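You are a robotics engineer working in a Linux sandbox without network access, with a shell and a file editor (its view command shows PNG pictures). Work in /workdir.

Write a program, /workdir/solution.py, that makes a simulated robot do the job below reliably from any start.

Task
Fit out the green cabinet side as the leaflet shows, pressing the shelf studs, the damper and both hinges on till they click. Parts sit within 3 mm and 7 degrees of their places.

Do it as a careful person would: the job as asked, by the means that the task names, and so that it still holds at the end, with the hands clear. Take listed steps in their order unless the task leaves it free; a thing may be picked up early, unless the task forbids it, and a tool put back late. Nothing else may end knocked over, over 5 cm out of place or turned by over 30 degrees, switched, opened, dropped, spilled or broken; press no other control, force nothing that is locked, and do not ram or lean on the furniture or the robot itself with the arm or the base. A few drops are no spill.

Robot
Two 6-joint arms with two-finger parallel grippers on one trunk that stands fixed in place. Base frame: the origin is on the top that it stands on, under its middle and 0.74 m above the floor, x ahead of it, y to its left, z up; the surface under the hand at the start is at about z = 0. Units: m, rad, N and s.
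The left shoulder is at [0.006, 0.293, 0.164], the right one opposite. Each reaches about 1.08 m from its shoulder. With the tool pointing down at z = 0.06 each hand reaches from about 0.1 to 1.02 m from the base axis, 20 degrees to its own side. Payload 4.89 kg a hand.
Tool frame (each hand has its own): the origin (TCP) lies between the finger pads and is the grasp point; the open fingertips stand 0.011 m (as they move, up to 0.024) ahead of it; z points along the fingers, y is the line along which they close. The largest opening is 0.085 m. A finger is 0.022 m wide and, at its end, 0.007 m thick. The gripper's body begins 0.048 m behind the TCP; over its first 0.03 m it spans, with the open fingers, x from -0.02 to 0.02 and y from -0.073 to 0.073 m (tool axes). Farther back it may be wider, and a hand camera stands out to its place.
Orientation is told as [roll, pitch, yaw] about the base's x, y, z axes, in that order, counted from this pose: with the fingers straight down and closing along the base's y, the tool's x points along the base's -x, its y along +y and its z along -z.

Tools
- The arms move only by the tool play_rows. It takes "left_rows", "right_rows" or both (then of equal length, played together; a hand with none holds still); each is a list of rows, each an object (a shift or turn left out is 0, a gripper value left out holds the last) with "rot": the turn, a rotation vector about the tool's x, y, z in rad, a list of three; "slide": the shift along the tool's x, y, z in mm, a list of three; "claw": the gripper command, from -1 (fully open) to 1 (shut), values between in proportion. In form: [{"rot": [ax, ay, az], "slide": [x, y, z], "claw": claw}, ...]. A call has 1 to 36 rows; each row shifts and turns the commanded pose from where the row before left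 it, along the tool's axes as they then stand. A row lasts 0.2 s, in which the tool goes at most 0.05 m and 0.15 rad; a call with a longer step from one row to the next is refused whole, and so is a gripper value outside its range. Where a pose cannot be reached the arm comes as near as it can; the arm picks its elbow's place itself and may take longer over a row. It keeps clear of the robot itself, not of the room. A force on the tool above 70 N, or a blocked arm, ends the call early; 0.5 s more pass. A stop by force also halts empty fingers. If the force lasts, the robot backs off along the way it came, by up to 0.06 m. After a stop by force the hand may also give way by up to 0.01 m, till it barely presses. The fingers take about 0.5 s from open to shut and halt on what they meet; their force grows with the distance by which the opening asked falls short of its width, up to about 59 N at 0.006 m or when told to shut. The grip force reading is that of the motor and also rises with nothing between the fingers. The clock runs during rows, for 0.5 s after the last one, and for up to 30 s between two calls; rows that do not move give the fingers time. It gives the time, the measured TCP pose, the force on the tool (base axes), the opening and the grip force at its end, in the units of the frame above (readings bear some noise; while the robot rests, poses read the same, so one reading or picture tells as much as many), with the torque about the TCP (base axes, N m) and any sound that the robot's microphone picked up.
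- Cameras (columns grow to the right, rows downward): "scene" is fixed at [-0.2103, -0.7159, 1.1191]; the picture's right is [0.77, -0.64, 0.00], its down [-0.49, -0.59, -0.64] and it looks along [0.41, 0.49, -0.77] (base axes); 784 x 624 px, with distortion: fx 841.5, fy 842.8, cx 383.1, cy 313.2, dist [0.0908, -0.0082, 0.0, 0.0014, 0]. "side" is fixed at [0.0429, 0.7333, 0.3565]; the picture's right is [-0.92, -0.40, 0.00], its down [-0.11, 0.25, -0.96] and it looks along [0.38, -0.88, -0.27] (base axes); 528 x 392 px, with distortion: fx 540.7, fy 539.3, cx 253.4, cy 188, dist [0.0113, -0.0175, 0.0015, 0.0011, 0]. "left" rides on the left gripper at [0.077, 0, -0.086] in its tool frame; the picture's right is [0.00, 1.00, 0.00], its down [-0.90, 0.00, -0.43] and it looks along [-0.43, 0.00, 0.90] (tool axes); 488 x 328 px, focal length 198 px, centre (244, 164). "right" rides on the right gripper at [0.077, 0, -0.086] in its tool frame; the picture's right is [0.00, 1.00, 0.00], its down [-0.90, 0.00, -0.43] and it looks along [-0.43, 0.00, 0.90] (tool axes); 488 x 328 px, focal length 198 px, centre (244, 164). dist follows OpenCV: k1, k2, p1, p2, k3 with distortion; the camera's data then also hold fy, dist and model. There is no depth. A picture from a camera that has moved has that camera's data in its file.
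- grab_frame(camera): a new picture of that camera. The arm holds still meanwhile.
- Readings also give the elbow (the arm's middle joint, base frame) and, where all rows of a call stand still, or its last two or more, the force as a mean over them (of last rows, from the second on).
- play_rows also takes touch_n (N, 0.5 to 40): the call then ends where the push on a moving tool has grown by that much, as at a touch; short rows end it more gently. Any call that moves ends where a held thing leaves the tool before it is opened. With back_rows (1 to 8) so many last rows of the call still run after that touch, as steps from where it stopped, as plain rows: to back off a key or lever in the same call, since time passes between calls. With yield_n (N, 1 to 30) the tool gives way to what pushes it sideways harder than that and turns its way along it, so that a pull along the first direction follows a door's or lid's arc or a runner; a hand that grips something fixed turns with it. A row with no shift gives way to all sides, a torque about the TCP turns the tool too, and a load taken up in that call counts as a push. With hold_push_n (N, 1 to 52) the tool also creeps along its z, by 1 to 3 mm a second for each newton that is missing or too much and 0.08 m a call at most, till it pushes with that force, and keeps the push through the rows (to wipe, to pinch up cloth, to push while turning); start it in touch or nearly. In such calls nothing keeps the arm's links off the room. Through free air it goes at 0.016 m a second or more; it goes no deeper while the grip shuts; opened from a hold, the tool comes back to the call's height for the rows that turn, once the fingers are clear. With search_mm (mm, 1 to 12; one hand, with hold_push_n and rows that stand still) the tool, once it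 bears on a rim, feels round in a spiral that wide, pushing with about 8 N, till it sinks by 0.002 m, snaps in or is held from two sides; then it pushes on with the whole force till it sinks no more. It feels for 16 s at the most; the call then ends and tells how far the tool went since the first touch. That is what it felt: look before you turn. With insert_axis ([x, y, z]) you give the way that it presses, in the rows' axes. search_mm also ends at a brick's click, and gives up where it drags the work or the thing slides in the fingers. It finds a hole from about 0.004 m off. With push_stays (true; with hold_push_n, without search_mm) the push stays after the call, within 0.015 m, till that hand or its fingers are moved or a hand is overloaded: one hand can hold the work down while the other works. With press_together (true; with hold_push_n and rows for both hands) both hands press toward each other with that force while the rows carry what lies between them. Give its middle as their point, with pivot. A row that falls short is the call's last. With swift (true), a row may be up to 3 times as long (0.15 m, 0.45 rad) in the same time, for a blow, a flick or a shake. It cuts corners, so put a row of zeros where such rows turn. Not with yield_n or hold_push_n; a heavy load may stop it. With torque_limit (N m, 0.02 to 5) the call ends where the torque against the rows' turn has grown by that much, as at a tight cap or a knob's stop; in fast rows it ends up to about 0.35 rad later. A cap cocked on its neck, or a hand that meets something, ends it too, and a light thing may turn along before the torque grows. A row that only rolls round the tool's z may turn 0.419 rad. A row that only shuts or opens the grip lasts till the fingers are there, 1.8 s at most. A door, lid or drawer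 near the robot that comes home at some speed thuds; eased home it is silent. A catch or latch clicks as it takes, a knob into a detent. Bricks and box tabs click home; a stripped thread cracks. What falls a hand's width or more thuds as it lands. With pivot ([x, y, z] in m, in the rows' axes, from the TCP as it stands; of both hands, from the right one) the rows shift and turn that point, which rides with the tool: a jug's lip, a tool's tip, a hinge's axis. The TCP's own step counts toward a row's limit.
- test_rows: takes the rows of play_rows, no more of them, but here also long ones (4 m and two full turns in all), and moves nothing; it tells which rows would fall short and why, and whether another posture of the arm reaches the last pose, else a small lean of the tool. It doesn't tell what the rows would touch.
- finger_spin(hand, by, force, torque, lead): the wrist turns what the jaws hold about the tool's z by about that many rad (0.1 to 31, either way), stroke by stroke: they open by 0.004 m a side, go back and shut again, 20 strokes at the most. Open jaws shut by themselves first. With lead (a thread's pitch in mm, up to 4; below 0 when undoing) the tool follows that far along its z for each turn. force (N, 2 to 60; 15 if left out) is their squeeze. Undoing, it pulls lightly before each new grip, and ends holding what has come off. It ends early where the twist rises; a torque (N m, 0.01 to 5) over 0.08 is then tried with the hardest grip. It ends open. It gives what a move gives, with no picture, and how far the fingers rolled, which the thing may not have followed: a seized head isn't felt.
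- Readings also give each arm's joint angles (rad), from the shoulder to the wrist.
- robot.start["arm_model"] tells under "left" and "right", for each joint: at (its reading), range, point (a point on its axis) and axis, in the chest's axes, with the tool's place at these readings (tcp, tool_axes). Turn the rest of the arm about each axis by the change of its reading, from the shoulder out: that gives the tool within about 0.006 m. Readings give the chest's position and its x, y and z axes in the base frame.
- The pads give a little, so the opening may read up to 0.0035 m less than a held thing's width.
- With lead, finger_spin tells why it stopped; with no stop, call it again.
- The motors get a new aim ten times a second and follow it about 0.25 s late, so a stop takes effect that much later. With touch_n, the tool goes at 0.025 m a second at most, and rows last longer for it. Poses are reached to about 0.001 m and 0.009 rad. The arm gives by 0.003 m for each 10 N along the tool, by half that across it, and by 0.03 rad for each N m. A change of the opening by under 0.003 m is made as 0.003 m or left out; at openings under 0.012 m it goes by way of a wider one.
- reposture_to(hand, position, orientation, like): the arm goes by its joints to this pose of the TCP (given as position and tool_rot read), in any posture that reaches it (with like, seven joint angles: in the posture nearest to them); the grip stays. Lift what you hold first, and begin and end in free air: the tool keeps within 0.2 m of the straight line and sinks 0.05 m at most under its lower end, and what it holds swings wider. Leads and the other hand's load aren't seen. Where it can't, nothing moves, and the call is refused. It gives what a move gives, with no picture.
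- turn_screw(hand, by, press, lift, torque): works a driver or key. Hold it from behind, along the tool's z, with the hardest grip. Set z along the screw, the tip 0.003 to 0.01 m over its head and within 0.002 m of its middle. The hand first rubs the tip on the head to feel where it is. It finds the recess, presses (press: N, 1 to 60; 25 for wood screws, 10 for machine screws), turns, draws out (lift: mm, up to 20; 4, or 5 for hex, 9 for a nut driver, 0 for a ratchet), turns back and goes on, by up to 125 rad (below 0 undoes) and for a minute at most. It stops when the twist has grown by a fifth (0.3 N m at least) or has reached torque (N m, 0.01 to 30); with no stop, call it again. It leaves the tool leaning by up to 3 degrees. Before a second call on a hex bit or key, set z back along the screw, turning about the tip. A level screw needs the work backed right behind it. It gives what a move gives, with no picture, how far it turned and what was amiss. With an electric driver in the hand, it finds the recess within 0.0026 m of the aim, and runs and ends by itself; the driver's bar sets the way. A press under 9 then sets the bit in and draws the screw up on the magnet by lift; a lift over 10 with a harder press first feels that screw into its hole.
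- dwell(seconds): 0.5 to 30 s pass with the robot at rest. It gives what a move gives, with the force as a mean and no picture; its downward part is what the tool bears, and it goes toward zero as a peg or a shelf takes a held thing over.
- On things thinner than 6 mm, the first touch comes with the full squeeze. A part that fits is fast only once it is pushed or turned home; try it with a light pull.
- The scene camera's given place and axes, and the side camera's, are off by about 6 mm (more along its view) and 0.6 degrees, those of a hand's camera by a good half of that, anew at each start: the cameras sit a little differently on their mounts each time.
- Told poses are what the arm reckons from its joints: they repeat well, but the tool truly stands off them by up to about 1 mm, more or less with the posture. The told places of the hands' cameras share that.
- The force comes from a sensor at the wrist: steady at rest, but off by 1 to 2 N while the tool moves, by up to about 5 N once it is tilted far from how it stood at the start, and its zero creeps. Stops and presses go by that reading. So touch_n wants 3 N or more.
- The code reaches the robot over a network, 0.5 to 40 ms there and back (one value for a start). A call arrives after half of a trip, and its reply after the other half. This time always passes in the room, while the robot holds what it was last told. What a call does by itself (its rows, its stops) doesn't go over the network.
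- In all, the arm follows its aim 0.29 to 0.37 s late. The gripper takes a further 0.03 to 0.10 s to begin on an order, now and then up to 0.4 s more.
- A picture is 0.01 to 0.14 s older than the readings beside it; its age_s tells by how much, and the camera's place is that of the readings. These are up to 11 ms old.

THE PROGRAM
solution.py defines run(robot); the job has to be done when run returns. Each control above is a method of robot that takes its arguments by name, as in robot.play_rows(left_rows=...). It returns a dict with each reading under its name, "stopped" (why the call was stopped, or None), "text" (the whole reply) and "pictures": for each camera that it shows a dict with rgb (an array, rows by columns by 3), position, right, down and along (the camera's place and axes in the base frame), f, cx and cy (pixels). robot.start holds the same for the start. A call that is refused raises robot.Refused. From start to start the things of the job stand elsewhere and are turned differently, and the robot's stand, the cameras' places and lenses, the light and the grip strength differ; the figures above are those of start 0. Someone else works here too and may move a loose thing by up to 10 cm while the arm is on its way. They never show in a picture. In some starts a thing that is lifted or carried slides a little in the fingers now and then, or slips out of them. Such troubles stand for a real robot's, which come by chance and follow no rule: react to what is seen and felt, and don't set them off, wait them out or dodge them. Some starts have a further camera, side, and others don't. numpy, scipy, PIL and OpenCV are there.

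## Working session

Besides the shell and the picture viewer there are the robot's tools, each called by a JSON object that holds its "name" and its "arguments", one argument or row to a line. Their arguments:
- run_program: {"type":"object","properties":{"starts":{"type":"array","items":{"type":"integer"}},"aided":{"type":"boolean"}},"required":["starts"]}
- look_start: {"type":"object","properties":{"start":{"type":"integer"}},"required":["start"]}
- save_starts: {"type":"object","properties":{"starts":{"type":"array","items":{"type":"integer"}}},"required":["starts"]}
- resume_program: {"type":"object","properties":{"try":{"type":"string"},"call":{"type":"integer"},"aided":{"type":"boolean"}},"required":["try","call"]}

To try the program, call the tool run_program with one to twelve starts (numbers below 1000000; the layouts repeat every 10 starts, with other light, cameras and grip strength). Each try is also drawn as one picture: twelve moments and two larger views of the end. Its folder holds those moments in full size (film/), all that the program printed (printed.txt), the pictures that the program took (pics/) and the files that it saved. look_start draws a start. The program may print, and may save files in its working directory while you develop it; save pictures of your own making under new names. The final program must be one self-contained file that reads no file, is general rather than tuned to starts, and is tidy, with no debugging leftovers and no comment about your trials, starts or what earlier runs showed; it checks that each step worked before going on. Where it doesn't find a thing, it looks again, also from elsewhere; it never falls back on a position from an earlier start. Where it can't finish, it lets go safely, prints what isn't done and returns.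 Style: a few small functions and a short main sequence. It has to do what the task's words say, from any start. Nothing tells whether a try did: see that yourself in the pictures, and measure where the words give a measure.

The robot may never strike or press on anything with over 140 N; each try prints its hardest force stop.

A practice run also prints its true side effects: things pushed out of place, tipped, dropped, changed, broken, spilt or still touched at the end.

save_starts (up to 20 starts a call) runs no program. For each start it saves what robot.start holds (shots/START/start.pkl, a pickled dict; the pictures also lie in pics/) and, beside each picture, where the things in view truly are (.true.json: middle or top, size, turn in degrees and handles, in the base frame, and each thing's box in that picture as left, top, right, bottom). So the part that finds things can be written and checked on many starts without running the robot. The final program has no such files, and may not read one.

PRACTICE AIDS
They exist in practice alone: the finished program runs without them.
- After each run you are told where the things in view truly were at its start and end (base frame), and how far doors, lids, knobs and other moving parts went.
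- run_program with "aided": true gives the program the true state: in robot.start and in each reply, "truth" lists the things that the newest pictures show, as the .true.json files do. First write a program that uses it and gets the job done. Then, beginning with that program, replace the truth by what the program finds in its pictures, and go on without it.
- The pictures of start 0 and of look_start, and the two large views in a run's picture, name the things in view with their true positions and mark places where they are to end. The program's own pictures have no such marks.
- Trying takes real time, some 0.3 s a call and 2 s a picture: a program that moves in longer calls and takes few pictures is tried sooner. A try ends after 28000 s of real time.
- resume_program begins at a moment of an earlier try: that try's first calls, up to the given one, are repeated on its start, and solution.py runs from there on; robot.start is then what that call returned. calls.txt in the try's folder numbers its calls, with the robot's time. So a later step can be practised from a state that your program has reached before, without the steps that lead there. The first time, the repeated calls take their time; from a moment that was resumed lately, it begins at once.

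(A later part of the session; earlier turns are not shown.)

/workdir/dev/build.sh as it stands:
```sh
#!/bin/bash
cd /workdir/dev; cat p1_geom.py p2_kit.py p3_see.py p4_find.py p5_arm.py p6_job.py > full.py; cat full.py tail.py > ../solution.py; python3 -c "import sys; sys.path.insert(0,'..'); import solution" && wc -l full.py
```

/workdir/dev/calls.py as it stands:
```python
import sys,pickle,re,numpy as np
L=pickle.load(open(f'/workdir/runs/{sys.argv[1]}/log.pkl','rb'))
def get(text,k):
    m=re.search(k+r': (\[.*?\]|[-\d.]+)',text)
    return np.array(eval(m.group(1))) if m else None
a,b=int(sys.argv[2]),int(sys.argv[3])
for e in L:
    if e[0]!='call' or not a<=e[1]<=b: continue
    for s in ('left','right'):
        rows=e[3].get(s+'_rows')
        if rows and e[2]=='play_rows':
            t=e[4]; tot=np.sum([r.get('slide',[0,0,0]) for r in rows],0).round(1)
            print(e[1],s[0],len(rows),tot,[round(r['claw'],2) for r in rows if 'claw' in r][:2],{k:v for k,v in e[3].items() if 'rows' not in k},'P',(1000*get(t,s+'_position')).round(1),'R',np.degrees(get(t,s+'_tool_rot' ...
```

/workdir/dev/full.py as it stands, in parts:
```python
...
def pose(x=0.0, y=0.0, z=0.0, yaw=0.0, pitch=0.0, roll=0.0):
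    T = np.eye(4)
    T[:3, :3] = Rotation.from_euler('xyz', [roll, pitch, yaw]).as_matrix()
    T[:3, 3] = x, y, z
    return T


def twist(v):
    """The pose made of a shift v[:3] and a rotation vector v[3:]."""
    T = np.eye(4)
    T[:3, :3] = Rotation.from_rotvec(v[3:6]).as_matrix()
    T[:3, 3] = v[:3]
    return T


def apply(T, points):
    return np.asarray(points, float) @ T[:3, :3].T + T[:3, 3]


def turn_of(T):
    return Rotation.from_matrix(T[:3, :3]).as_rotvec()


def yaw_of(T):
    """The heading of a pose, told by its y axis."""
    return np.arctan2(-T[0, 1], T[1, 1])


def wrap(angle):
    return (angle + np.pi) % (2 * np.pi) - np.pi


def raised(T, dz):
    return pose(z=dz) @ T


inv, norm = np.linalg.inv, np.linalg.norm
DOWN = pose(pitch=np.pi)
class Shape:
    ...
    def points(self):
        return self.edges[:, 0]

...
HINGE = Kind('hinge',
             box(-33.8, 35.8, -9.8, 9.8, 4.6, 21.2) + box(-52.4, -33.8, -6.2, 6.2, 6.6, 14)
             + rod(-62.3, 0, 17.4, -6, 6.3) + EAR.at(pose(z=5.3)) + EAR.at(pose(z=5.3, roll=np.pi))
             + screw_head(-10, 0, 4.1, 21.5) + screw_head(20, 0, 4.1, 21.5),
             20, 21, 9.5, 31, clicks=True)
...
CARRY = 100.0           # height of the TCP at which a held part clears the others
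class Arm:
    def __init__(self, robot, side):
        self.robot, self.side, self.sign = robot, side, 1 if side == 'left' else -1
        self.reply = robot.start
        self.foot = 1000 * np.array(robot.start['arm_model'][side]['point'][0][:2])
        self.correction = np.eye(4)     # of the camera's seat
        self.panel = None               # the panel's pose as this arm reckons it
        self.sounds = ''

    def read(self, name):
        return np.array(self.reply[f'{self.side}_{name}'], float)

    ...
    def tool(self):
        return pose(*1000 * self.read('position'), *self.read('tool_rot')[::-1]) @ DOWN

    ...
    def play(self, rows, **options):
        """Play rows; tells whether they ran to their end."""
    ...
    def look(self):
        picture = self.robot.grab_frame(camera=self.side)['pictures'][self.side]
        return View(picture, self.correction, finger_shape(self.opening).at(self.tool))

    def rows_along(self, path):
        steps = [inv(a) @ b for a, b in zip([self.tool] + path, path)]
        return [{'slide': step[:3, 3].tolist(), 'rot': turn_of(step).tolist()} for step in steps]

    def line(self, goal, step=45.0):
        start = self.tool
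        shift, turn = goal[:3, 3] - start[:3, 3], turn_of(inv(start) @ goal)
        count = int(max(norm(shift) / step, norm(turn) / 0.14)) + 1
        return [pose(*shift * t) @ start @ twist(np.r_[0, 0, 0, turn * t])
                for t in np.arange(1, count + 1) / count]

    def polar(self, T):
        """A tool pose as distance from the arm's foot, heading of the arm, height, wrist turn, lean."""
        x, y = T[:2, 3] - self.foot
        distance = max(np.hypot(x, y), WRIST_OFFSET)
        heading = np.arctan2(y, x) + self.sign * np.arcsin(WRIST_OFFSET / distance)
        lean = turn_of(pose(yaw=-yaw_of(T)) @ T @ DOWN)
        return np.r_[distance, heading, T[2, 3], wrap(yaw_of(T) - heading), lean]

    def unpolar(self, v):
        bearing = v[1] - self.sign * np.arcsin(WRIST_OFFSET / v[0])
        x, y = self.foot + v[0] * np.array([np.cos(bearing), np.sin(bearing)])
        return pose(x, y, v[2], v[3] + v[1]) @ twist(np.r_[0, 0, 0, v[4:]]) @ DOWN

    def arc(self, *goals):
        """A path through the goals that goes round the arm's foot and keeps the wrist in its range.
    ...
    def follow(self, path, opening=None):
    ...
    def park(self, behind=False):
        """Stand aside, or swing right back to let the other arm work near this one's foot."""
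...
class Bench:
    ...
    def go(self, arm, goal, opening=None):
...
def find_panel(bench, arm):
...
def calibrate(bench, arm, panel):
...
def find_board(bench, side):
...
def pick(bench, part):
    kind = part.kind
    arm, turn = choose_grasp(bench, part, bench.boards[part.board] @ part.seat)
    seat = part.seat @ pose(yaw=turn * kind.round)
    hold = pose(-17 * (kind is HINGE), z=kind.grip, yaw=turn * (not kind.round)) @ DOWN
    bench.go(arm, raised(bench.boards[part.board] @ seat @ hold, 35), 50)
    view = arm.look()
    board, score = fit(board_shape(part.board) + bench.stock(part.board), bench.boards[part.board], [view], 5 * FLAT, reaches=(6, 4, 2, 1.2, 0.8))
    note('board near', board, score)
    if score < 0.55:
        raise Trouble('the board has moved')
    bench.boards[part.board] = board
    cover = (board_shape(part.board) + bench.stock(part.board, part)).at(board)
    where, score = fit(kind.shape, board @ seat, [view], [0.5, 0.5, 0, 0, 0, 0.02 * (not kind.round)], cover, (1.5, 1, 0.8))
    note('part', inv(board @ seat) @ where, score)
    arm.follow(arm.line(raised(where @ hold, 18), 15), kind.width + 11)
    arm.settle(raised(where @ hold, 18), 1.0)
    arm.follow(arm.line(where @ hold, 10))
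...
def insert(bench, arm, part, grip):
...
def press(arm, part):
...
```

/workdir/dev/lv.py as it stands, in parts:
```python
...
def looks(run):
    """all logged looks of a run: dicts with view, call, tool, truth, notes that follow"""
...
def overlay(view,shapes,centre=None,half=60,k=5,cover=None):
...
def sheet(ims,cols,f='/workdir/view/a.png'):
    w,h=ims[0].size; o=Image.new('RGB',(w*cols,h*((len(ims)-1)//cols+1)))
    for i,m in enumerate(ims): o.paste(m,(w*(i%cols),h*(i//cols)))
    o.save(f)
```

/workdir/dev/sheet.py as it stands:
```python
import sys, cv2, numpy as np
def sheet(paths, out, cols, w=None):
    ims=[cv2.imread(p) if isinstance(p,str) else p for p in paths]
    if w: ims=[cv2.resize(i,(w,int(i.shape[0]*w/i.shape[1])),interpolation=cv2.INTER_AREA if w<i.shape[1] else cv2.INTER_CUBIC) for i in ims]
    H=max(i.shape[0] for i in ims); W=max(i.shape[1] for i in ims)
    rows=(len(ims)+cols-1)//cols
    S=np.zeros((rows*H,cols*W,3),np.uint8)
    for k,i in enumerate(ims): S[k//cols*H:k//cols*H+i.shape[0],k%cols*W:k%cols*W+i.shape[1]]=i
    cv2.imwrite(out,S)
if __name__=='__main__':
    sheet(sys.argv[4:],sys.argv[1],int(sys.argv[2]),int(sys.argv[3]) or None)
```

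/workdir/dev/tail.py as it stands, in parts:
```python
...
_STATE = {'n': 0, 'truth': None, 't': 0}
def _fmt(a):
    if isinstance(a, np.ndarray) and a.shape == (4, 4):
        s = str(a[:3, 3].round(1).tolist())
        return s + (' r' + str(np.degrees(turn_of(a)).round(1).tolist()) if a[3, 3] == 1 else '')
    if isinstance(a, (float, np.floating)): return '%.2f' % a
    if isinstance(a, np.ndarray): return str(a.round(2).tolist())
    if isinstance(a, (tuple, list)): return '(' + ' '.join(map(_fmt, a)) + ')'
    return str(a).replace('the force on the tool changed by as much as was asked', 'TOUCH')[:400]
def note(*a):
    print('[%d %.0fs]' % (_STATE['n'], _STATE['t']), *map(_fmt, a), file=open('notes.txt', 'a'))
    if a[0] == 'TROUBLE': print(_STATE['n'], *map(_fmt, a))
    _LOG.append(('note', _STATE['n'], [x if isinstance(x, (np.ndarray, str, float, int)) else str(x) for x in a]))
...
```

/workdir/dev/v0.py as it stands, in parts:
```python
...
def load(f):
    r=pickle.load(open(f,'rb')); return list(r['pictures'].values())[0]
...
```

View /workdir/view/a.png

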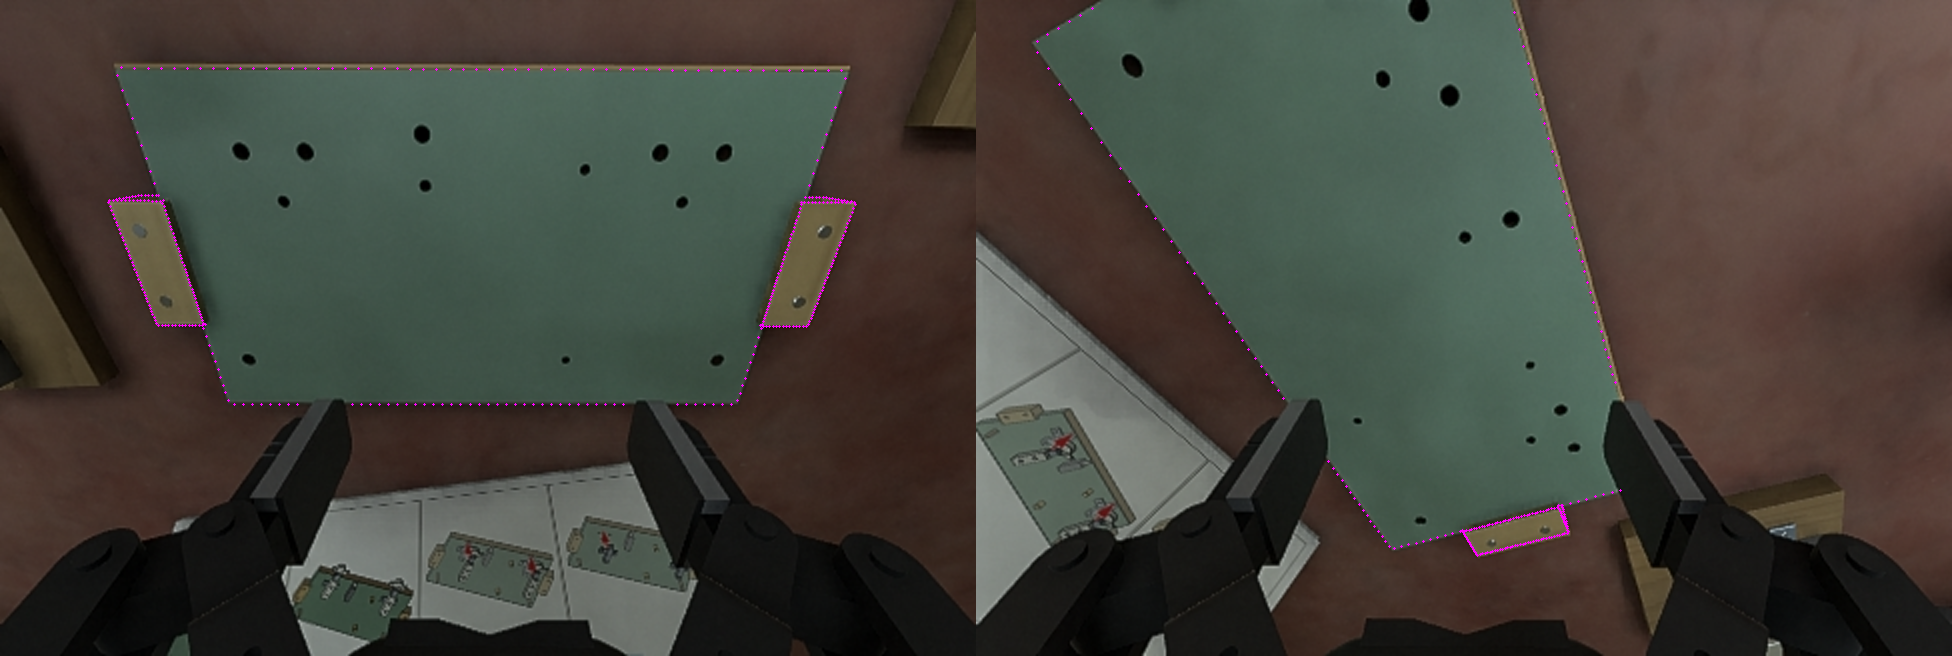

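```bash
cd /workdir; cat > dev/x2.py <<'E'

def run(robot):
    bench = Bench(robot)
    rng = np.random.default_rng(int(abs(bench.arms['left'].tool[:3, 3]).sum() * 10) + int(robot.start['pictures']['left']['rgb'].sum()))
    for arm in bench.arms.values():
        arm.follow(arm.line(raised(arm.tool, max(0, 330 - arm.tool[2, 3]))))
    panel = find_panel(bench, bench.arms['left'])
    for side in ('left', 'right'):
        calibrate(bench, bench.arms[side], panel)
        find_board(bench, side)
    small = rng.random() < 0.35
    for index, part in enumerate(bench.parts):
        try:
            note('=====', part.kind.name, part.board)
            arm, grip = pick(bench, part)
            if index < 4 and not small:
                insert(bench, arm, part, grip); press(arm, part); continue
            home = arm.panel @ part.place @ inv(grip)
            path = arm.arc(raised(home, CARRY - home[2, 3]))
            at = rng.integers(0, len(path) - 1)
            rows = arm.rows_along(path[:at + 3]); rows[at]['claw'] = 1 - (part.kind.width + 4) / 42.5
            name = lambda t: t['name'].endswith(part.kind.name)
            arm.play(rows)
            part.state = 'loose'
            others = [apply(bench.boards[p.board] @ p.seat if p.state == 'in its seat' else arm.panel @ p.place if p.state == 'set' else p.at, [-20 * (p.kind is HINGE and p.state != 'loose'), 0, 0]) for p in bench.parts if p is not part and p.kind is part.kind]
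            here = pose(*arm.tool[:2, 3], 165); part.at = here
            found = []
            for dy in (-40, 40):
                bench.go(arm, here @ pose(y=dy) @ DOWN, 85); arm.look()
                note('survey', index, here, str([p.state for p in bench.parts]), bench.boards['left'], bench.boards['right'])
                found += [t for t in _STATE['truth'] if name(t) and all(norm(1000 * np.array(t['centre'][:2]) - o[:2]) > 16 for o in others)]
            if not found: note('lost'); continue
            t = found[-1]; c = 1000 * np.array(t['centre']); part.at = pose(*c)
            note('rest', str(t))
            if 150 < c[0] < 480:
                for dx, dy in ((0, -55), (40, 0), (0, 55)):
                    bench.go(arm, pose(c[0] + dx, c[1] + dy, 100) @ DOWN, 85); arm.look(); note('close', index)
        except Trouble as trouble:
            note('TROUBLE', trouble); part.state = 'loose'; part.at = np.eye(4)
            for arm in bench.arms.values():
                if arm.tool[2, 3] < 200: arm.follow(arm.line(raised(arm.tool, 60)), 85)
E
sed 's/if score < 0.55:/if score < 0.4:/' dev/full.py | cat - dev/x2.py dev/tail.py > solution.py
```

```text
(no output)
```

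{"name": "run_program", "arguments": {
  "starts": [40,42,43,44,46,47,48,49],
  "aided": true
}}

```text
start 40: the program ran to its end; ended at 267 s after 230 calls; force stops 0; side effects: none; picture: runs/013_start40/film.png
truly, at the start (base frame, m): hinge plate middle [0.357, 0.182, 0.018], turned -62.0 degrees; beech dowel middle [0.431, 0.203, 0.022], turned -62.0 degrees; hinge plate middle [0.344, -0.398, 0.018], turned -83.0 degrees; beech dowel middle [0.417, -0.373, 0.022], turned -83.0 degrees; cabinet hinge middle [0.345, 0.266, 0.03], turned -62.0 degrees; shelf stud middle [0.411, 0.24, 0.019], turned -62.0 degrees; cabinet hinge middle [0.382, -0.474, 0.03], turned -83.0 degrees; shelf stud middle [0.421, -0.415, 0.019], turned -83.0 degrees; door damper middle [0.466, -0.388, 0.02], turned -83.0 degrees; leaflet middle [0.659, -0.049, 0.133], turned -92.0 degrees; fittings board middle [0.41, -0.424, 0.018], turned -83.0 degrees; fittings board middle [0.369, 0.227, 0.018], turned -62.0 degrees; screw box middle [0.68, -0.64, 0.024], turned -73.0 degrees
truly, at the end (base frame, m): hinge plate middle [0.26, 0.182, 0.012], turned -170.0 degrees; beech dowel middle [0.406, 0.068, 0.024], turned -91.0 degrees; hinge plate middle [0.313, -0.343, 0.019], turned -114.0 degrees; beech dowel middle [0.407, -0.228, 0.024], turned -60.0 degrees; cabinet hinge middle [0.353, 0.209, 0.027], turned -69.0 degrees; shelf stud middle [0.295, -0.028, 0.021], turned -90.0 degrees; cabinet hinge middle [0.37, -0.385, 0.027], turned -61.0 degrees; shelf stud middle [0.407, -0.028, 0.021], turned -105.0 degrees; door damper middle [0.369, -0.201, 0.026], turned 38.0 degrees; fittings board middle [0.41, -0.424, 0.018], turned -83.0 degrees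; leaflet middle [0.659, -0.049, 0.133], turned -92.0 degrees; screw box middle [0.68, -0.64, 0.024], turned -73.0 degrees
real 204 cpu 5

start 42: the program ran to its end; ended at 309 s after 236 calls; force stops 0; side effects: none; picture: runs/013_start42/film.png
truly, at the start (base frame, m): hinge plate middle [0.169, 0.192, 0.018], turned -91.0 degrees; beech dowel middle [0.243, 0.175, 0.022], turned -91.0 degrees; hinge plate middle [0.261, -0.388, 0.018], turned -87.0 degrees; beech dowel middle [0.336, -0.369, 0.022], turned -87.0 degrees; cabinet hinge middle [0.2, 0.272, 0.03], turned -91.0 degrees; shelf stud middle [0.244, 0.217, 0.019], turned -91.0 degrees; cabinet hinge middle [0.294, -0.467, 0.03], turned -87.0 degrees; shelf stud middle [0.338, -0.41, 0.019], turned -87.0 degrees; door damper middle [0.384, -0.386, 0.02], turned -87.0 degrees; leaflet middle [0.63, -0.115, 0.133], turned -80.0 degrees
truly, at the end (base frame, m): hinge plate middle [0.073, 0.216, 0.012], turned 104.0 degrees; beech dowel middle [0.407, 0.068, 0.023], turned -90.0 degrees; hinge plate middle [0.289, -0.288, 0.012], turned -117.0 degrees; beech dowel middle [0.406, -0.228, 0.024], turned -60.0 degrees; cabinet hinge middle [0.268, 0.138, 0.016], turned -69.0 degrees; shelf stud middle [0.295, -0.028, 0.021], turned -92.0 degrees; cabinet hinge middle [0.294, -0.467, 0.03], turned -87.0 degrees; shelf stud middle [0.407, -0.028, 0.021], turned -105.0 degrees; door damper middle [0.356, -0.402, 0.024], turned -105.0 degrees; fittings board middle [0.326, -0.419, 0.018], turned -87.0 degrees; leaflet middle [0.63, -0.115, 0.133], turned -80.0 degrees
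real 230 cpu 5

start 43: the program ran to its end; ended at 295 s after 235 calls; force stops 0; side effects: none; picture: runs/013_start43/film.png
truly, at the start (base frame, m): hinge plate middle [0.169, 0.199, 0.018], turned -85.0 degrees; beech dowel middle [0.245, 0.189, 0.022], turned -85.0 degrees; hinge plate middle [0.278, -0.332, 0.018], turned -87.0 degrees; beech dowel middle [0.352, -0.312, 0.022], turned -87.0 degrees; cabinet hinge middle [0.191, 0.281, 0.03], turned -85.0 degrees; shelf stud middle [0.242, 0.231, 0.019], turned -85.0 degrees; cabinet hinge middle [0.311, -0.41, 0.03], turned -87.0 degrees; shelf stud middle [0.354, -0.354, 0.019], turned -87.0 degrees; door damper middle [0.4, -0.329, 0.02], turned -87.0 degrees; leaflet middle [0.652, -0.17, 0.133], turned -99.0 degrees; screw box middle [0.68, -0.64, 0.024], turned -73.0 degrees; fittings board middle [0.342, -0.362, 0.018], turned -87.0 degrees
truly, at the end (base frame, m): hinge plate middle [0.22, 0.094, 0.012], turned 109.0 degrees; beech dowel middle [0.407, 0.068, 0.023], turned -90.0 degrees; hinge plate middle [0.227, -0.271, 0.013], turned -105.0 degrees; beech dowel middle [0.406, -0.228, 0.024], turned -60.0 degrees; cabinet hinge middle [0.242, 0.138, 0.014], turned 82.0 degrees; shelf stud middle [0.295, -0.028, 0.021], turned -90.0 degrees; cabinet hinge middle [0.323, -0.353, 0.027], turned -79.0 degrees; shelf stud middle [0.407, -0.028, 0.021], turned -104.0 degrees; door damper middle [0.401, -0.328, 0.02], turned -90.0 degrees; fittings board middle [0.343, -0.362, 0.018], turned -87.0 degrees; leaflet middle [0.652, -0.17, 0.133], turned -99.0 degrees
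real 215 cpu 5

start 44: the program ran to its end; ended at 294 s after 224 calls; force stops 1, the hardest at 70 N; side effects: none; picture: runs/013_start44/film.png
truly, at the start (base frame, m): hinge plate middle [0.36, 0.228, 0.018], turned -61.0 degrees; beech dowel middle [0.433, 0.25, 0.022], turned -61.0 degrees; hinge plate middle [0.267, -0.366, 0.018], turned -74.0 degrees; beech dowel middle [0.334, -0.33, 0.022], turned -74.0 degrees; cabinet hinge middle [0.347, 0.312, 0.03], turned -61.0 degrees; shelf stud middle [0.413, 0.287, 0.019], turned -61.0 degrees; cabinet hinge middle [0.317, -0.435, 0.03], turned -74.0 degrees; shelf stud middle [0.346, -0.37, 0.019], turned -74.0 degrees; door damper middle [0.386, -0.336, 0.02], turned -74.0 degrees; leaflet middle [0.633, -0.016, 0.133], turned -81.0 degrees; fittings board middle [0.337, -0.381, 0.018], turned -74.0 degrees; fittings board middle [0.372, 0.273, 0.018], turned -61.0 degrees; screw box middle [0.68, -0.64, 0.024], turned -73.0 degrees
truly, at the end (base frame, m): 
real 215 cpu 5

start 46: the program ran to its end; ended at 233 s after 210 calls; force stops 0; side effects: none; picture: runs/013_start46/film.png
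truly, at the start (base frame, m): hinge plate middle [0.116, 0.192, 0.018], turned -112.0 degrees; beech dowel middle [0.18, 0.15, 0.022], turned -112.0 degrees; hinge plate middle [0.301, -0.357, 0.018], turned -71.0 degrees; beech dowel middle [0.366, -0.317, 0.022], turned -71.0 degrees; cabinet hinge middle [0.172, 0.256, 0.03], turned -112.0 degrees; shelf stud middle [0.195, 0.189, 0.019], turned -112.0 degrees; cabinet hinge middle [0.355, -0.422, 0.03], turned -71.0 degrees; shelf stud middle [0.38, -0.356, 0.019], turned -71.0 degrees; door damper middle [0.418, -0.32, 0.02], turned -71.0 degrees; leaflet middle [0.639, -0.098, 0.133], turned -97.0 degrees; screw box middle [0.68, -0.64, 0.024], turned -73.0 degrees; fittings board middle [0.371, -0.368, 0.018], turned -71.0 degrees
truly, at the end (base frame, m): hinge plate middle [0.213, 0.115, 0.016], turned -120.0 degrees; beech dowel middle [0.244, 0.125, 0.004], turned -101.0 degrees; hinge plate middle [0.214, -0.273, 0.012], turned -74.0 degrees; beech dowel middle [0.412, -0.385, 0.02], turned -47.0 degrees; cabinet hinge middle [0.207, 0.184, 0.03], turned 85.0 degrees; shelf stud middle [0.052, 0.0, 0.006], turned 7.0 degrees; cabinet hinge middle [0.321, -0.254, 0.028], turned -53.0 degrees; shelf stud middle [0.403, -0.098, 0.024], turned -6.0 degrees; door damper middle [0.412, -0.281, 0.024], turned -70.0 degrees; fittings board middle [0.372, -0.368, 0.018], turned -70.0 degrees; leaflet middle [0.639, -0.098, 0.133], turned -97.0 degrees
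153 TROUBLE the right arm fell short
170 TROUBLE the right arm fell short
real 162 cpu 5

start 47: the program ran to its end; ended at 308 s after 235 calls; force stops 0; side effects: none; picture: runs/013_start47/film.png
truly, at the start (base frame, m): hinge plate middle [0.181, 0.226, 0.018], turned -107.0 degrees; beech dowel middle [0.248, 0.189, 0.022], turned -107.0 degrees; hinge plate middle [0.265, -0.356, 0.018], turned -92.0 degrees; beech dowel middle [0.34, -0.342, 0.022], turned -92.0 degrees; cabinet hinge middle [0.232, 0.295, 0.03], turned -107.0 degrees; shelf stud middle [0.26, 0.229, 0.019], turned -107.0 degrees; cabinet hinge middle [0.292, -0.437, 0.03], turned -92.0 degrees; shelf stud middle [0.339, -0.384, 0.019], turned -92.0 degrees; door damper middle [0.387, -0.363, 0.02], turned -92.0 degrees; leaflet middle [0.636, -0.125, 0.133], turned -95.0 degrees; fittings board middle [0.327, -0.392, 0.018], turned -92.0 degrees; screw box middle [0.68, -0.64, 0.024], turned -73.0 degrees
truly, at the end (base frame, m): hinge plate middle [0.288, 0.167, 0.013], turned 169.0 degrees; beech dowel middle [0.407, 0.068, 0.024], turned -90.0 degrees; hinge plate middle [0.278, -0.272, 0.016], turned 170.0 degrees; beech dowel middle [0.406, -0.228, 0.024], turned -60.0 degrees; cabinet hinge middle [0.232, 0.293, 0.03], turned -107.0 degrees; shelf stud middle [0.295, -0.028, 0.021], turned -90.0 degrees; cabinet hinge middle [0.292, -0.436, 0.03], turned -92.0 degrees; shelf stud middle [0.407, -0.028, 0.021], turned -105.0 degrees; door damper middle [0.333, -0.176, 0.032], turned -91.0 degrees; fittings board middle [0.327, -0.392, 0.018], turned -91.0 degrees; leaflet middle [0.636, -0.125, 0.133], turned -95.0 degrees
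real 224 cpu 5

start 48: the program ran to its end; ended at 286 s after 229 calls; force stops 0; side effects: none; picture: runs/013_start48/film.png
truly, at the start (base frame, m): hinge plate middle [0.211, 0.233, 0.018], turned -90.0 degrees; beech dowel middle [0.286, 0.217, 0.022], turned -90.0 degrees; hinge plate middle [0.309, -0.402, 0.018], turned -86.0 degrees; beech dowel middle [0.383, -0.381, 0.022], turned -86.0 degrees; cabinet hinge middle [0.24, 0.313, 0.03], turned -90.0 degrees; shelf stud middle [0.286, 0.259, 0.019], turned -90.0 degrees; cabinet hinge middle [0.344, -0.48, 0.03], turned -86.0 degrees; shelf stud middle [0.386, -0.423, 0.019], turned -86.0 degrees; door damper middle [0.432, -0.398, 0.02], turned -86.0 degrees; fittings board middle [0.374, -0.431, 0.018], turned -86.0 degrees; leaflet middle [0.629, -0.068, 0.133], turned -71.0 degrees; screw box middle [0.68, -0.64, 0.024], turned -73.0 degrees
truly, at the end (base frame, m): hinge plate middle [0.205, 0.23, 0.028], turned -124.0 degrees; hinge plate middle [0.254, -0.27, 0.015], turned -143.0 degrees; beech dowel middle [0.407, -0.228, 0.024], turned -60.0 degrees; cabinet hinge middle [0.312, 0.226, 0.022], turned -107.0 degrees; cabinet hinge middle [0.346, -0.48, 0.03], turned -85.0 degrees; door damper middle [0.4, -0.331, 0.008], turned -63.0 degrees; fittings board middle [0.375, -0.432, 0.018], turned -86.0 degrees; screw box middle [0.68, -0.64, 0.024], turned -73.0 degrees; leaflet middle [0.629, -0.068, 0.133], turned -71.0 degrees
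189 TROUBLE the left arm fell short
real 213 cpu 5

start 49: the program ran to its end; ended at 232 s after 213 calls; force stops 0; side effects: none; picture: runs/013_start49/film.png
truly, at the start (base frame, m): hinge plate middle [0.368, 0.245, 0.018], turned -110.0 degrees; beech dowel middle [0.433, 0.204, 0.022], turned -110.0 degrees; hinge plate middle [0.259, -0.38, 0.018], turned -65.0 degrees; beech dowel middle [0.321, -0.334, 0.022], turned -66.0 degrees; cabinet hinge middle [0.423, 0.31, 0.03], turned -110.0 degrees; shelf stud middle [0.447, 0.244, 0.019], turned -110.0 degrees; cabinet hinge middle [0.319, -0.441, 0.03], turned -65.0 degrees; shelf stud middle [0.338, -0.372, 0.019], turned -66.0 degrees; door damper middle [0.372, -0.333, 0.02], turned -65.0 degrees; leaflet middle [0.643, -0.19, 0.133], turned -93.0 degrees; screw box middle [0.68, -0.64, 0.024], turned -73.0 degrees; fittings board middle [0.41, 0.266, 0.018], turned -110.0 degrees; fittings board middle [0.33, -0.385, 0.018], turned -66.0 degrees
truly, at the end (base frame, m): hinge plate middle [0.375, 0.27, 0.028], turned -108.0 degrees; beech dowel middle [0.434, 0.206, 0.022], turned -110.0 degrees; hinge plate middle [0.266, -0.354, 0.028], turned -68.0 degrees; beech dowel middle [0.318, -0.321, 0.02], turned -164.0 degrees; cabinet hinge middle [0.379, 0.232, 0.027], turned -96.0 degrees; shelf stud middle [0.412, 0.14, 0.006], turned -1.0 degrees; cabinet hinge middle [0.317, -0.439, 0.03], turned -67.0 degrees; shelf stud middle [0.337, -0.372, 0.019], turned -52.0 degrees; door damper middle [0.333, -0.188, 0.032], turned -82.0 degrees; fittings board middle [0.329, -0.384, 0.018], turned -66.0 degrees; leaflet middle [0.643, -0.19, 0.133], turned -93.0 degrees
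real 159 cpu 5
```

```bash
cd /workdir; for k in "hinge plate" "cabinet hinge" damper dowel stud; do echo -n "$k tilt: "; grep -h " rest " runs/013*/notes.txt | grep "$k'" | grep -oE "'tilt': [0-9]+" | cut -d' ' -f2 | tr '\n' ' '; echo; done; grep -c lost runs/013*/notes.txt | tr '\n' ' ' | sed 's/runs.013_start//g; s/.notes.txt//g'; echo; grep -h heard runs/013*/notes.txt | cut -d' ' -f3- | sort | uniq -c; python3 dev/calls.py 013_start44 0 999 | grep -E "stopped" | grep -v "changed by as much" | cut -c1-330; python3 dev/calls.py 013_start44 217 224 | cut -c1-130;  python3 dev/calls.py 013_start46 151 153 | cut -c1-280;python3 dev/calls.py 013_start48 187 189 | cut -c1-280
cat > dev/m7.py <<'E'
from lv import *
ims=[]
for d in sorted(glob.glob('/workdir/runs/013*')):
    K=[k for k in looks(d.split('/')[-1]) if k['notes'] and k['notes'][0][0]=='close' and k['notes'][0][1]>=5]
    seen=set()
    for k in K:
        i=k['notes'][0][1]
        if i in seen: continue
        seen.add(i); v=k['make']()
        ims.append(overlay(v,[],[k['tool'][0,3],k['tool'][1,3]+55,20],75,2).resize((230,230)))
sheet(ims,7)
E
cd dev; python3 m7.py
```

```text
hinge plate tilt: 0 180 0 0 21 180 0 166 180 180 10 163 12 15 0 0 
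cabinet hinge tilt: 7 7 35 0 179 7 180 0 0 0 19 0 7 0 
damper tilt: 90 90 0 90 90 0 90 0 
dowel tilt: 90 90 0 90 
stud tilt: 90 0 0 90 
40:0 42:0 43:0 44:2 46:0 47:0 48:0 49:0 
     12 heard snap
91 r 6 [0 0 0] [] {'hold_push_n': 50, 'yield_n': 1} P [ 408.4 -228.2   64.7] R [ 0.4 -0.3 -0.2] F [0.7 0.  2.4] M [-0.05  0.    0.  ] w 0.0 46.6 stops so far: 1, the hardest at 70 N|stopped in row 5 (right hand): the force on the tool passed its limit at 
218 r 6 [  0.2   0.  -46.9] [] {} P [ 321.3 -433.9   99.8] R [ 0.   0.2 15.6] F [ 0.  -0.8 -1. ] M [ 0.12 -0.01 -0.02] w 20.0 56.7
220 r 3 [-32.8 118.1  -0.2] [0.44] {} P [ 326.5 -311.3  100.1] R [-0.1  0.3  8.1] F [-0.1 -0.8 -0.2] M [ 0.1  -0.05  0.02] w 24.0 
221 r 3 [  4.5 -39.9 -64.9] [-1.0] {} P [ 326.5 -351.   164.4] R [ 0.  -0.2  0. ] F [-0.5 -0.4 -0.3] M [ 0.06 -0.09 -0.01] w 85.3 
223 r 3 [-0.  79.7 -0.6] [-1.0] {} P [ 326.8 -271.4  165.4] R [-0.1 -0.2  0. ] F [ 0.1 -0.7  0. ] M [0.1  0.01 0.01] w 85.3 0.0 st
151 r 3 [ 0.2 80.5 -0. ] [-1.0] {} P [ 287.5 -145.2  165.4] R [ 0.1 -0.3  0. ] F [-0.2 -0.2  0. ] M [ 0.04 -0.02  0.02] w 84.8 0.0 
153 r 7 [  73.7 -182.9   65. ] [-1.0] {} P [ 245.  -310.6  113.2] R [0.2 0.  0. ] F [ 0.4  0.3 -0.1] M [-0.03  0.09  0.01] w 84.8 0.1 
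187 l 3 [-40.2  54.4   0.1] [-1.0] {} P [244.7 234.7  99.8] R [0.  0.  0.1] F [-0.8  0.2 -0.2] M [-0.03 -0.12  0.01] w 85.1 0.2 
189 l 3 [40.6 55.4 -0.2] [-1.0] {} P [223.3 271.  100.3] R [-0.1  0.1 -0.4] F [ 0.   0.1 -0.7] M [-0.01 -0.02  0.  ] w 85.1 0.0 
```

View /workdir/view/a.png

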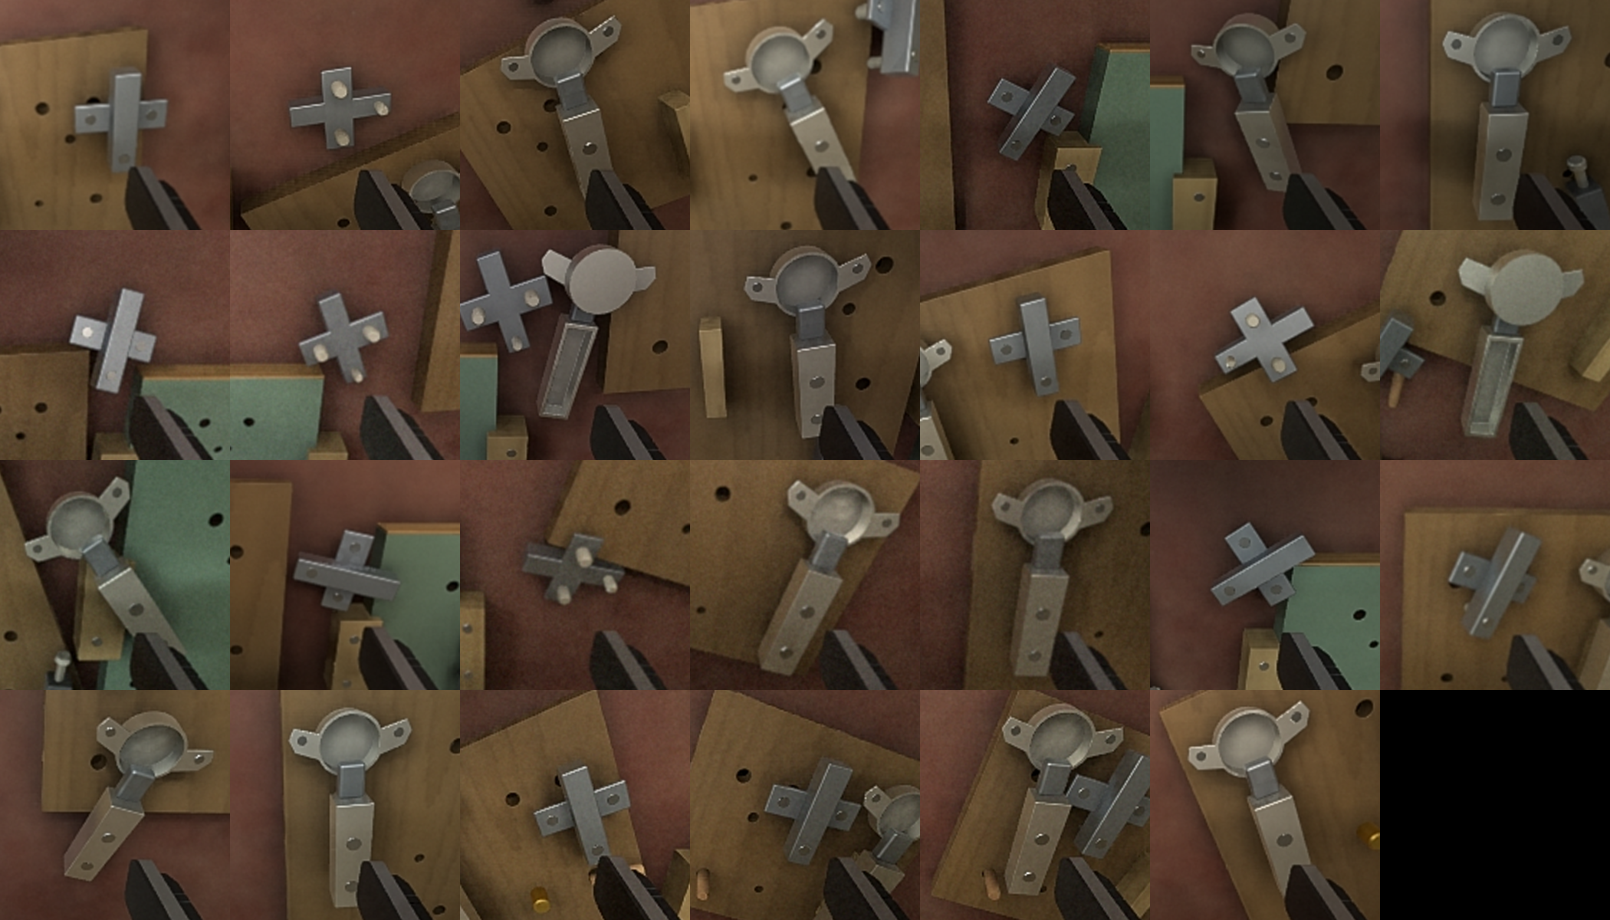

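```bash
cd /workdir; grep -E "=====|lost|rest" runs/013_start44/notes.txt | tail -7 | cut -c1-150; python3 dev/calls.py 013_start44 89 91 | cut -c1-150; python3 - <<'E'
import pickle
L=pickle.load(open('/workdir/runs/013_start44/log.pkl','rb'))
for e in L:
    if e[0]=='look' and e[1]>195: print(e[1],e[2],len(e[7] or []),end='; ')
    if e[0]=='call' and e[1]==91: print(e[4].split('chest axes')[1][50:])
for r,c in (('46',153),('48',189)):
  for e in pickle.load(open(f'/workdir/runs/013_start{r}/log.pkl','rb')):
    if e[0]=='call' and e[1]==c: print(e[4].split('chest axes')[1][50:])
E
python3 dev/sheet.py view/a.png 3 420 $(ls runs/013_start44/pics/*_right.png | tail -2) $(ls runs/013_start44/pics/*_left.png | tail -1)
```

```text
[171 238s] rest {'name': 'hinge plate', 'centre': [0.267, -0.365, 0.018], 'size': [0.054, 0.062, 0.024], 'yaw': -74.0, 'tilt': 0, 'foot_top_z': [0.006
[177 242s] ===== hinge plate left
[190 258s] rest {'name': 'hinge plate', 'centre': [0.306, 0.205, 0.013], 'size': [0.054, 0.062, 0.024], 'yaw': 33.0, 'tilt': 166, 'foot_top_z': [-0.00
[196 262s] ===== hinge left
[209 274s] lost
[209 274s] ===== hinge right
[224 294s] lost
89 r 4 [ 0.  -0.1 15. ] [] {'touch_n': 5} P [ 407.6 -228.6   70.1] R [ 0.4  0.  -0.2] F [0.2 0.2 0.9] M [ 0.01 -0.06 -0.01] w 0.0 46.7 stopped in row 
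90 r 6 [0 0 0] [] {'hold_push_n': 30, 'yield_n': 1} P [ 409.2 -228.3   68.7] R [ 0.4 -0.4 -0.2] F [-1.5 -0.3 28.3] M [ 0.04  0.   -0.03] w 0.0 46.9 
91 r 6 [0 0 0] [] {'hold_push_n': 50, 'yield_n': 1} P [ 408.4 -228.2   64.7] R [ 0.4 -0.3 -0.2] F [0.7 0.  2.4] M [-0.05  0.    0.  ] w 0.0 46.6 stops
0.0, 1.0]]
stops so far: 1, the hardest at 70 N
stopped in row 5 (right hand): the force on the tool passed its limit at 70 N (the readings are from after the stop); the commanded pose is now the measured one
196 left 11; 198 left 12; 202 left 12; 204 left 12; 207 left 0; 209 left 0; 213 right 0; 217 right 0; 219 right 0; 222 right 0; 224 right 0; 0.0, 1.0]]
0.0, 1.0]]
```

View /workdir/view/a.png

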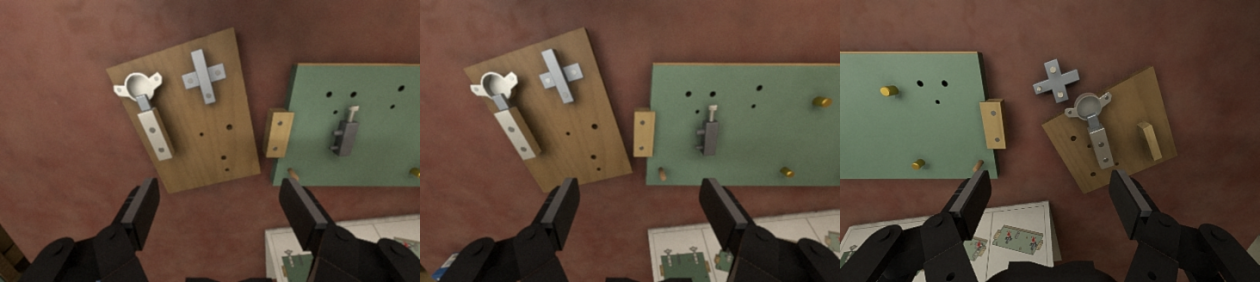

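```bash
cd /workdir; python3 - <<'E'
import pickle,glob
s=pickle.load(open(glob.glob('/workdir/shots/0/start.pkl')[0],'rb')); print(s['arm_model']['left']['range'])
p='dev/p5_arm.py'; s=open(p).read()
s=s.replace('''        lean = turn_of(pose(yaw=-yaw_of(T)) @ T @ DOWN)
        return np.r_[distance, heading, T[2, 3], wrap(yaw_of(T) - heading), lean]
''','''        return np.r_[distance, heading, T[2, 3], wrap(yaw_of(upright(T)) - heading), lean_of(T)]
''')
s=s.replace("return pose(x, y, v[2], v[3] + v[1]) @ twist(np.r_[0, 0, 0, v[4:]]) @ DOWN","return twist(np.r_[x, y, v[2], v[4:]]) @ pose(yaw=v[3] + v[1]) @ DOWN")
open(p,'w').write(s)
p='dev/p1_geom.py'; s=open(p).read()
s=s.replace('''def wrap(angle):''','''def lean_of(tool):
    """The rotation vector that tips a tool from straight down to where it points."""
    axis = np.cross([0, 0, -1], tool[:3, 2])
    return axis / (norm(axis) + 1e-12) * np.arctan2(norm(axis), -tool[2, 2])


def upright(tool):
    return twist(np.r_[tool[:3, 3], -lean_of(tool)]) @ twist(np.r_[0, 0, 0, turn_of(tool)])


def wrap(angle):''')
open(p,'w').write(s)
E
dev/build.sh; cat > dev/x1.py <<'E'

def run(robot):
    bench = Bench(robot); L, R = bench.arms['left'], bench.arms['right']
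    def st(arm, goal, tag): print(tag, arm.side, _fmt(inv(goal) @ arm.tool), arm.read('joint angles').round(2).tolist(), arm.read('wrist_force').tolist(), arm.reply['text'].split('chest axes')[1][56:200])
    def meet(arm, roll):
        heading = np.radians(-55 if arm is L else 125)
        return pose(330, -60, 260, heading) @ pose(pitch=-np.pi / 2) @ pose(yaw=roll) @ DOWN @ pose(z=-19)
    for arm in (L, R):
        arm.follow(arm.line(raised(arm.tool, max(0, 330 - arm.tool[2, 3])))); arm.park()
    for rl, rr in ((0, np.pi), (-np.pi / 2, -np.pi / 2)):
        for arm, roll in ((L, rl), (R, rr)):
            goal = meet(arm, roll) @ pose(x=28 * (arm is R)); off = goal @ pose(z=-100)
            try:
                arm.follow(arm.arc(upright(off), off), 14 if arm is L else 30); st(arm, off, 'off')
                arm.follow(arm.line(goal, 15)); st(arm, goal, 'in')
            except Trouble as t: print(t); st(arm, goal, 'bad')
        robot.grab_frame(camera='scene'); R.look()
        for arm in (L, R): arm.follow(arm.line(arm.tool @ pose(z=-100)))
        for arm in (L, R):
            arm.follow(arm.arc(upright(arm.tool))); arm.park(); st(arm, arm.tool, 'parked')
E
cat dev/full.py dev/x1.py dev/tail.py > solution.py
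```

```text
[[-2.96706, 2.96706], [-1.65806, 1.95477], [0.0, 0.0], [0.03491, 2.86234], [-1.15192, 4.76475], [-2.96706, 2.96706], [-3.05433, 3.05433]]
738 full.py
```

{"name": "run_program", "arguments": {
  "starts": [9],
  "aided": true
}}

```text
start 9: the program ran to its end; ended at 79 s after 29 calls; force stops 0; side effects: none; picture: runs/014_start9/film.png
truly, at the start (base frame, m): hinge plate middle [0.368, 0.245, 0.018], turned -110.0 degrees; beech dowel middle [0.433, 0.204, 0.022], turned -110.0 degrees; hinge plate middle [0.259, -0.38, 0.018], turned -65.0 degrees; beech dowel middle [0.321, -0.334, 0.022], turned -66.0 degrees; cabinet hinge middle [0.423, 0.31, 0.03], turned -110.0 degrees; shelf stud middle [0.447, 0.244, 0.019], turned -110.0 degrees; cabinet hinge middle [0.319, -0.44, 0.03], turned -65.0 degrees; shelf stud middle [0.338, -0.372, 0.019], turned -66.0 degrees; door damper middle [0.372, -0.332, 0.02], turned -65.0 degrees; screw box middle [0.68, -0.64, 0.024], turned -73.0 degrees; leaflet middle [0.643, -0.19, 0.133], turned -93.0 degrees; fittings board middle [0.33, -0.385, 0.018], turned -66.0 degrees; fittings board middle [0.41, 0.266, 0.018], turned -110.0 degrees
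truly, at the end (base frame, m): hinge plate middle [0.368, 0.245, 0.018], turned -110.0 degrees; beech dowel middle [0.433, 0.204, 0.022], turned -110.0 degrees; hinge plate middle [0.259, -0.38, 0.018], turned -65.0 degrees; beech dowel middle [0.321, -0.334, 0.022], turned -66.0 degrees; cabinet hinge middle [0.423, 0.31, 0.03], turned -110.0 degrees; shelf stud middle [0.447, 0.244, 0.019], turned -110.0 degrees; cabinet hinge middle [0.319, -0.44, 0.03], turned -65.0 degrees; shelf stud middle [0.338, -0.372, 0.019], turned -66.0 degrees; door damper middle [0.372, -0.332, 0.02], turned -65.0 degrees; fittings board middle [0.33, -0.385, 0.018], turned -66.0 degrees; screw box middle [0.68, -0.64, 0.024], turned -73.0 degrees
off left [-2.1, 0.5, -0.1] r[-0.2, 19.5, -0.2] [0.52, -0.21, 0.0, 2.78, 3.77, 1.16, -0.15] [1.9, 1.3, -2.0] 
in left [0.4, -0.3, -0.1] r[0.2, -0.1, 0.1] [0.67, 0.46, 0.0, 2.5, 4.53, 1.27, -0.0] [2.4, 1.8, -2.2] 
off right [2.6, -0.7, 1.4] r[0.3, 0.2, -0.0] [-0.14, 0.28, 0.0, 1.78, 0.48, 0.76, -0.0] [1.6, 0.5, 3.8] 
in right [-0.7, 0.1, 0.1] r[-0.1, -0.2, -0.0] [0.03, 0.19, 0.0, 1.89, 0.52, 0.58, 0.0] [2.3, -0.1, 4.4] 
parked left [0.0, 0.0, 0.0] r[0.0, -0.0, -0.0] [-1.0, -0.44, 0.0, 2.03, 1.58, 1.58, -0.0] [-0.2, -0.1, 0.2] 
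parked right [0.0, -0.0, 0.0] r[0.0, 0.0, 0.0] [-1.0, -0.43, 0.0, 2.02, 1.59, 1.57, -0.0] [0.1, 0.2, 0.1] .0]]
off left [1.7, -0.5, 1.5] r[19.6, 0.3, 0.2] [0.52, -0.19, 0.0, 2.78, 3.79, 1.17, -1.73] [2.2, 1.2, -2.1] 
in left [-0.5, 0.0, -0.3] r[0.1, -0.0, 0.0] [0.67, 0.46, 0.0, 2.5, 4.53, 1.28, -1.57] [2.3, 1.8, -2.7] 
off right [-0.2, 0.6, -0.2] r[0.1, 0.0, -0.1] [-0.19, 0.26, 0.0, 1.89, 0.58, 0.8, -1.57] [2.0, 0.6, 3.8] .0]]
in right [0.1, -0.4, 0.3] r[-0.0, 0.1, -0.1] [-0.01, 0.17, 0.0, 2.0, 0.61, 0.62, -1.57] [1.8, 0.1, 4.5] 
parked left [0.0, -0.0, -0.0] r[0.0, -0.0, 0.0] [-1.0, -0.43, 0.0, 2.02, 1.59, 1.57, -0.01] [0.5, 0.1, 0.4] 
parked right [0.0, -0.0, 0.0] r[0.0, -0.0, -0.0] [-1.0, -0.44, 0.0, 2.02, 1.58, 1.58, 0.0] [0.5, 0.0, 0.3] .0]]
real 44 cpu 1
```

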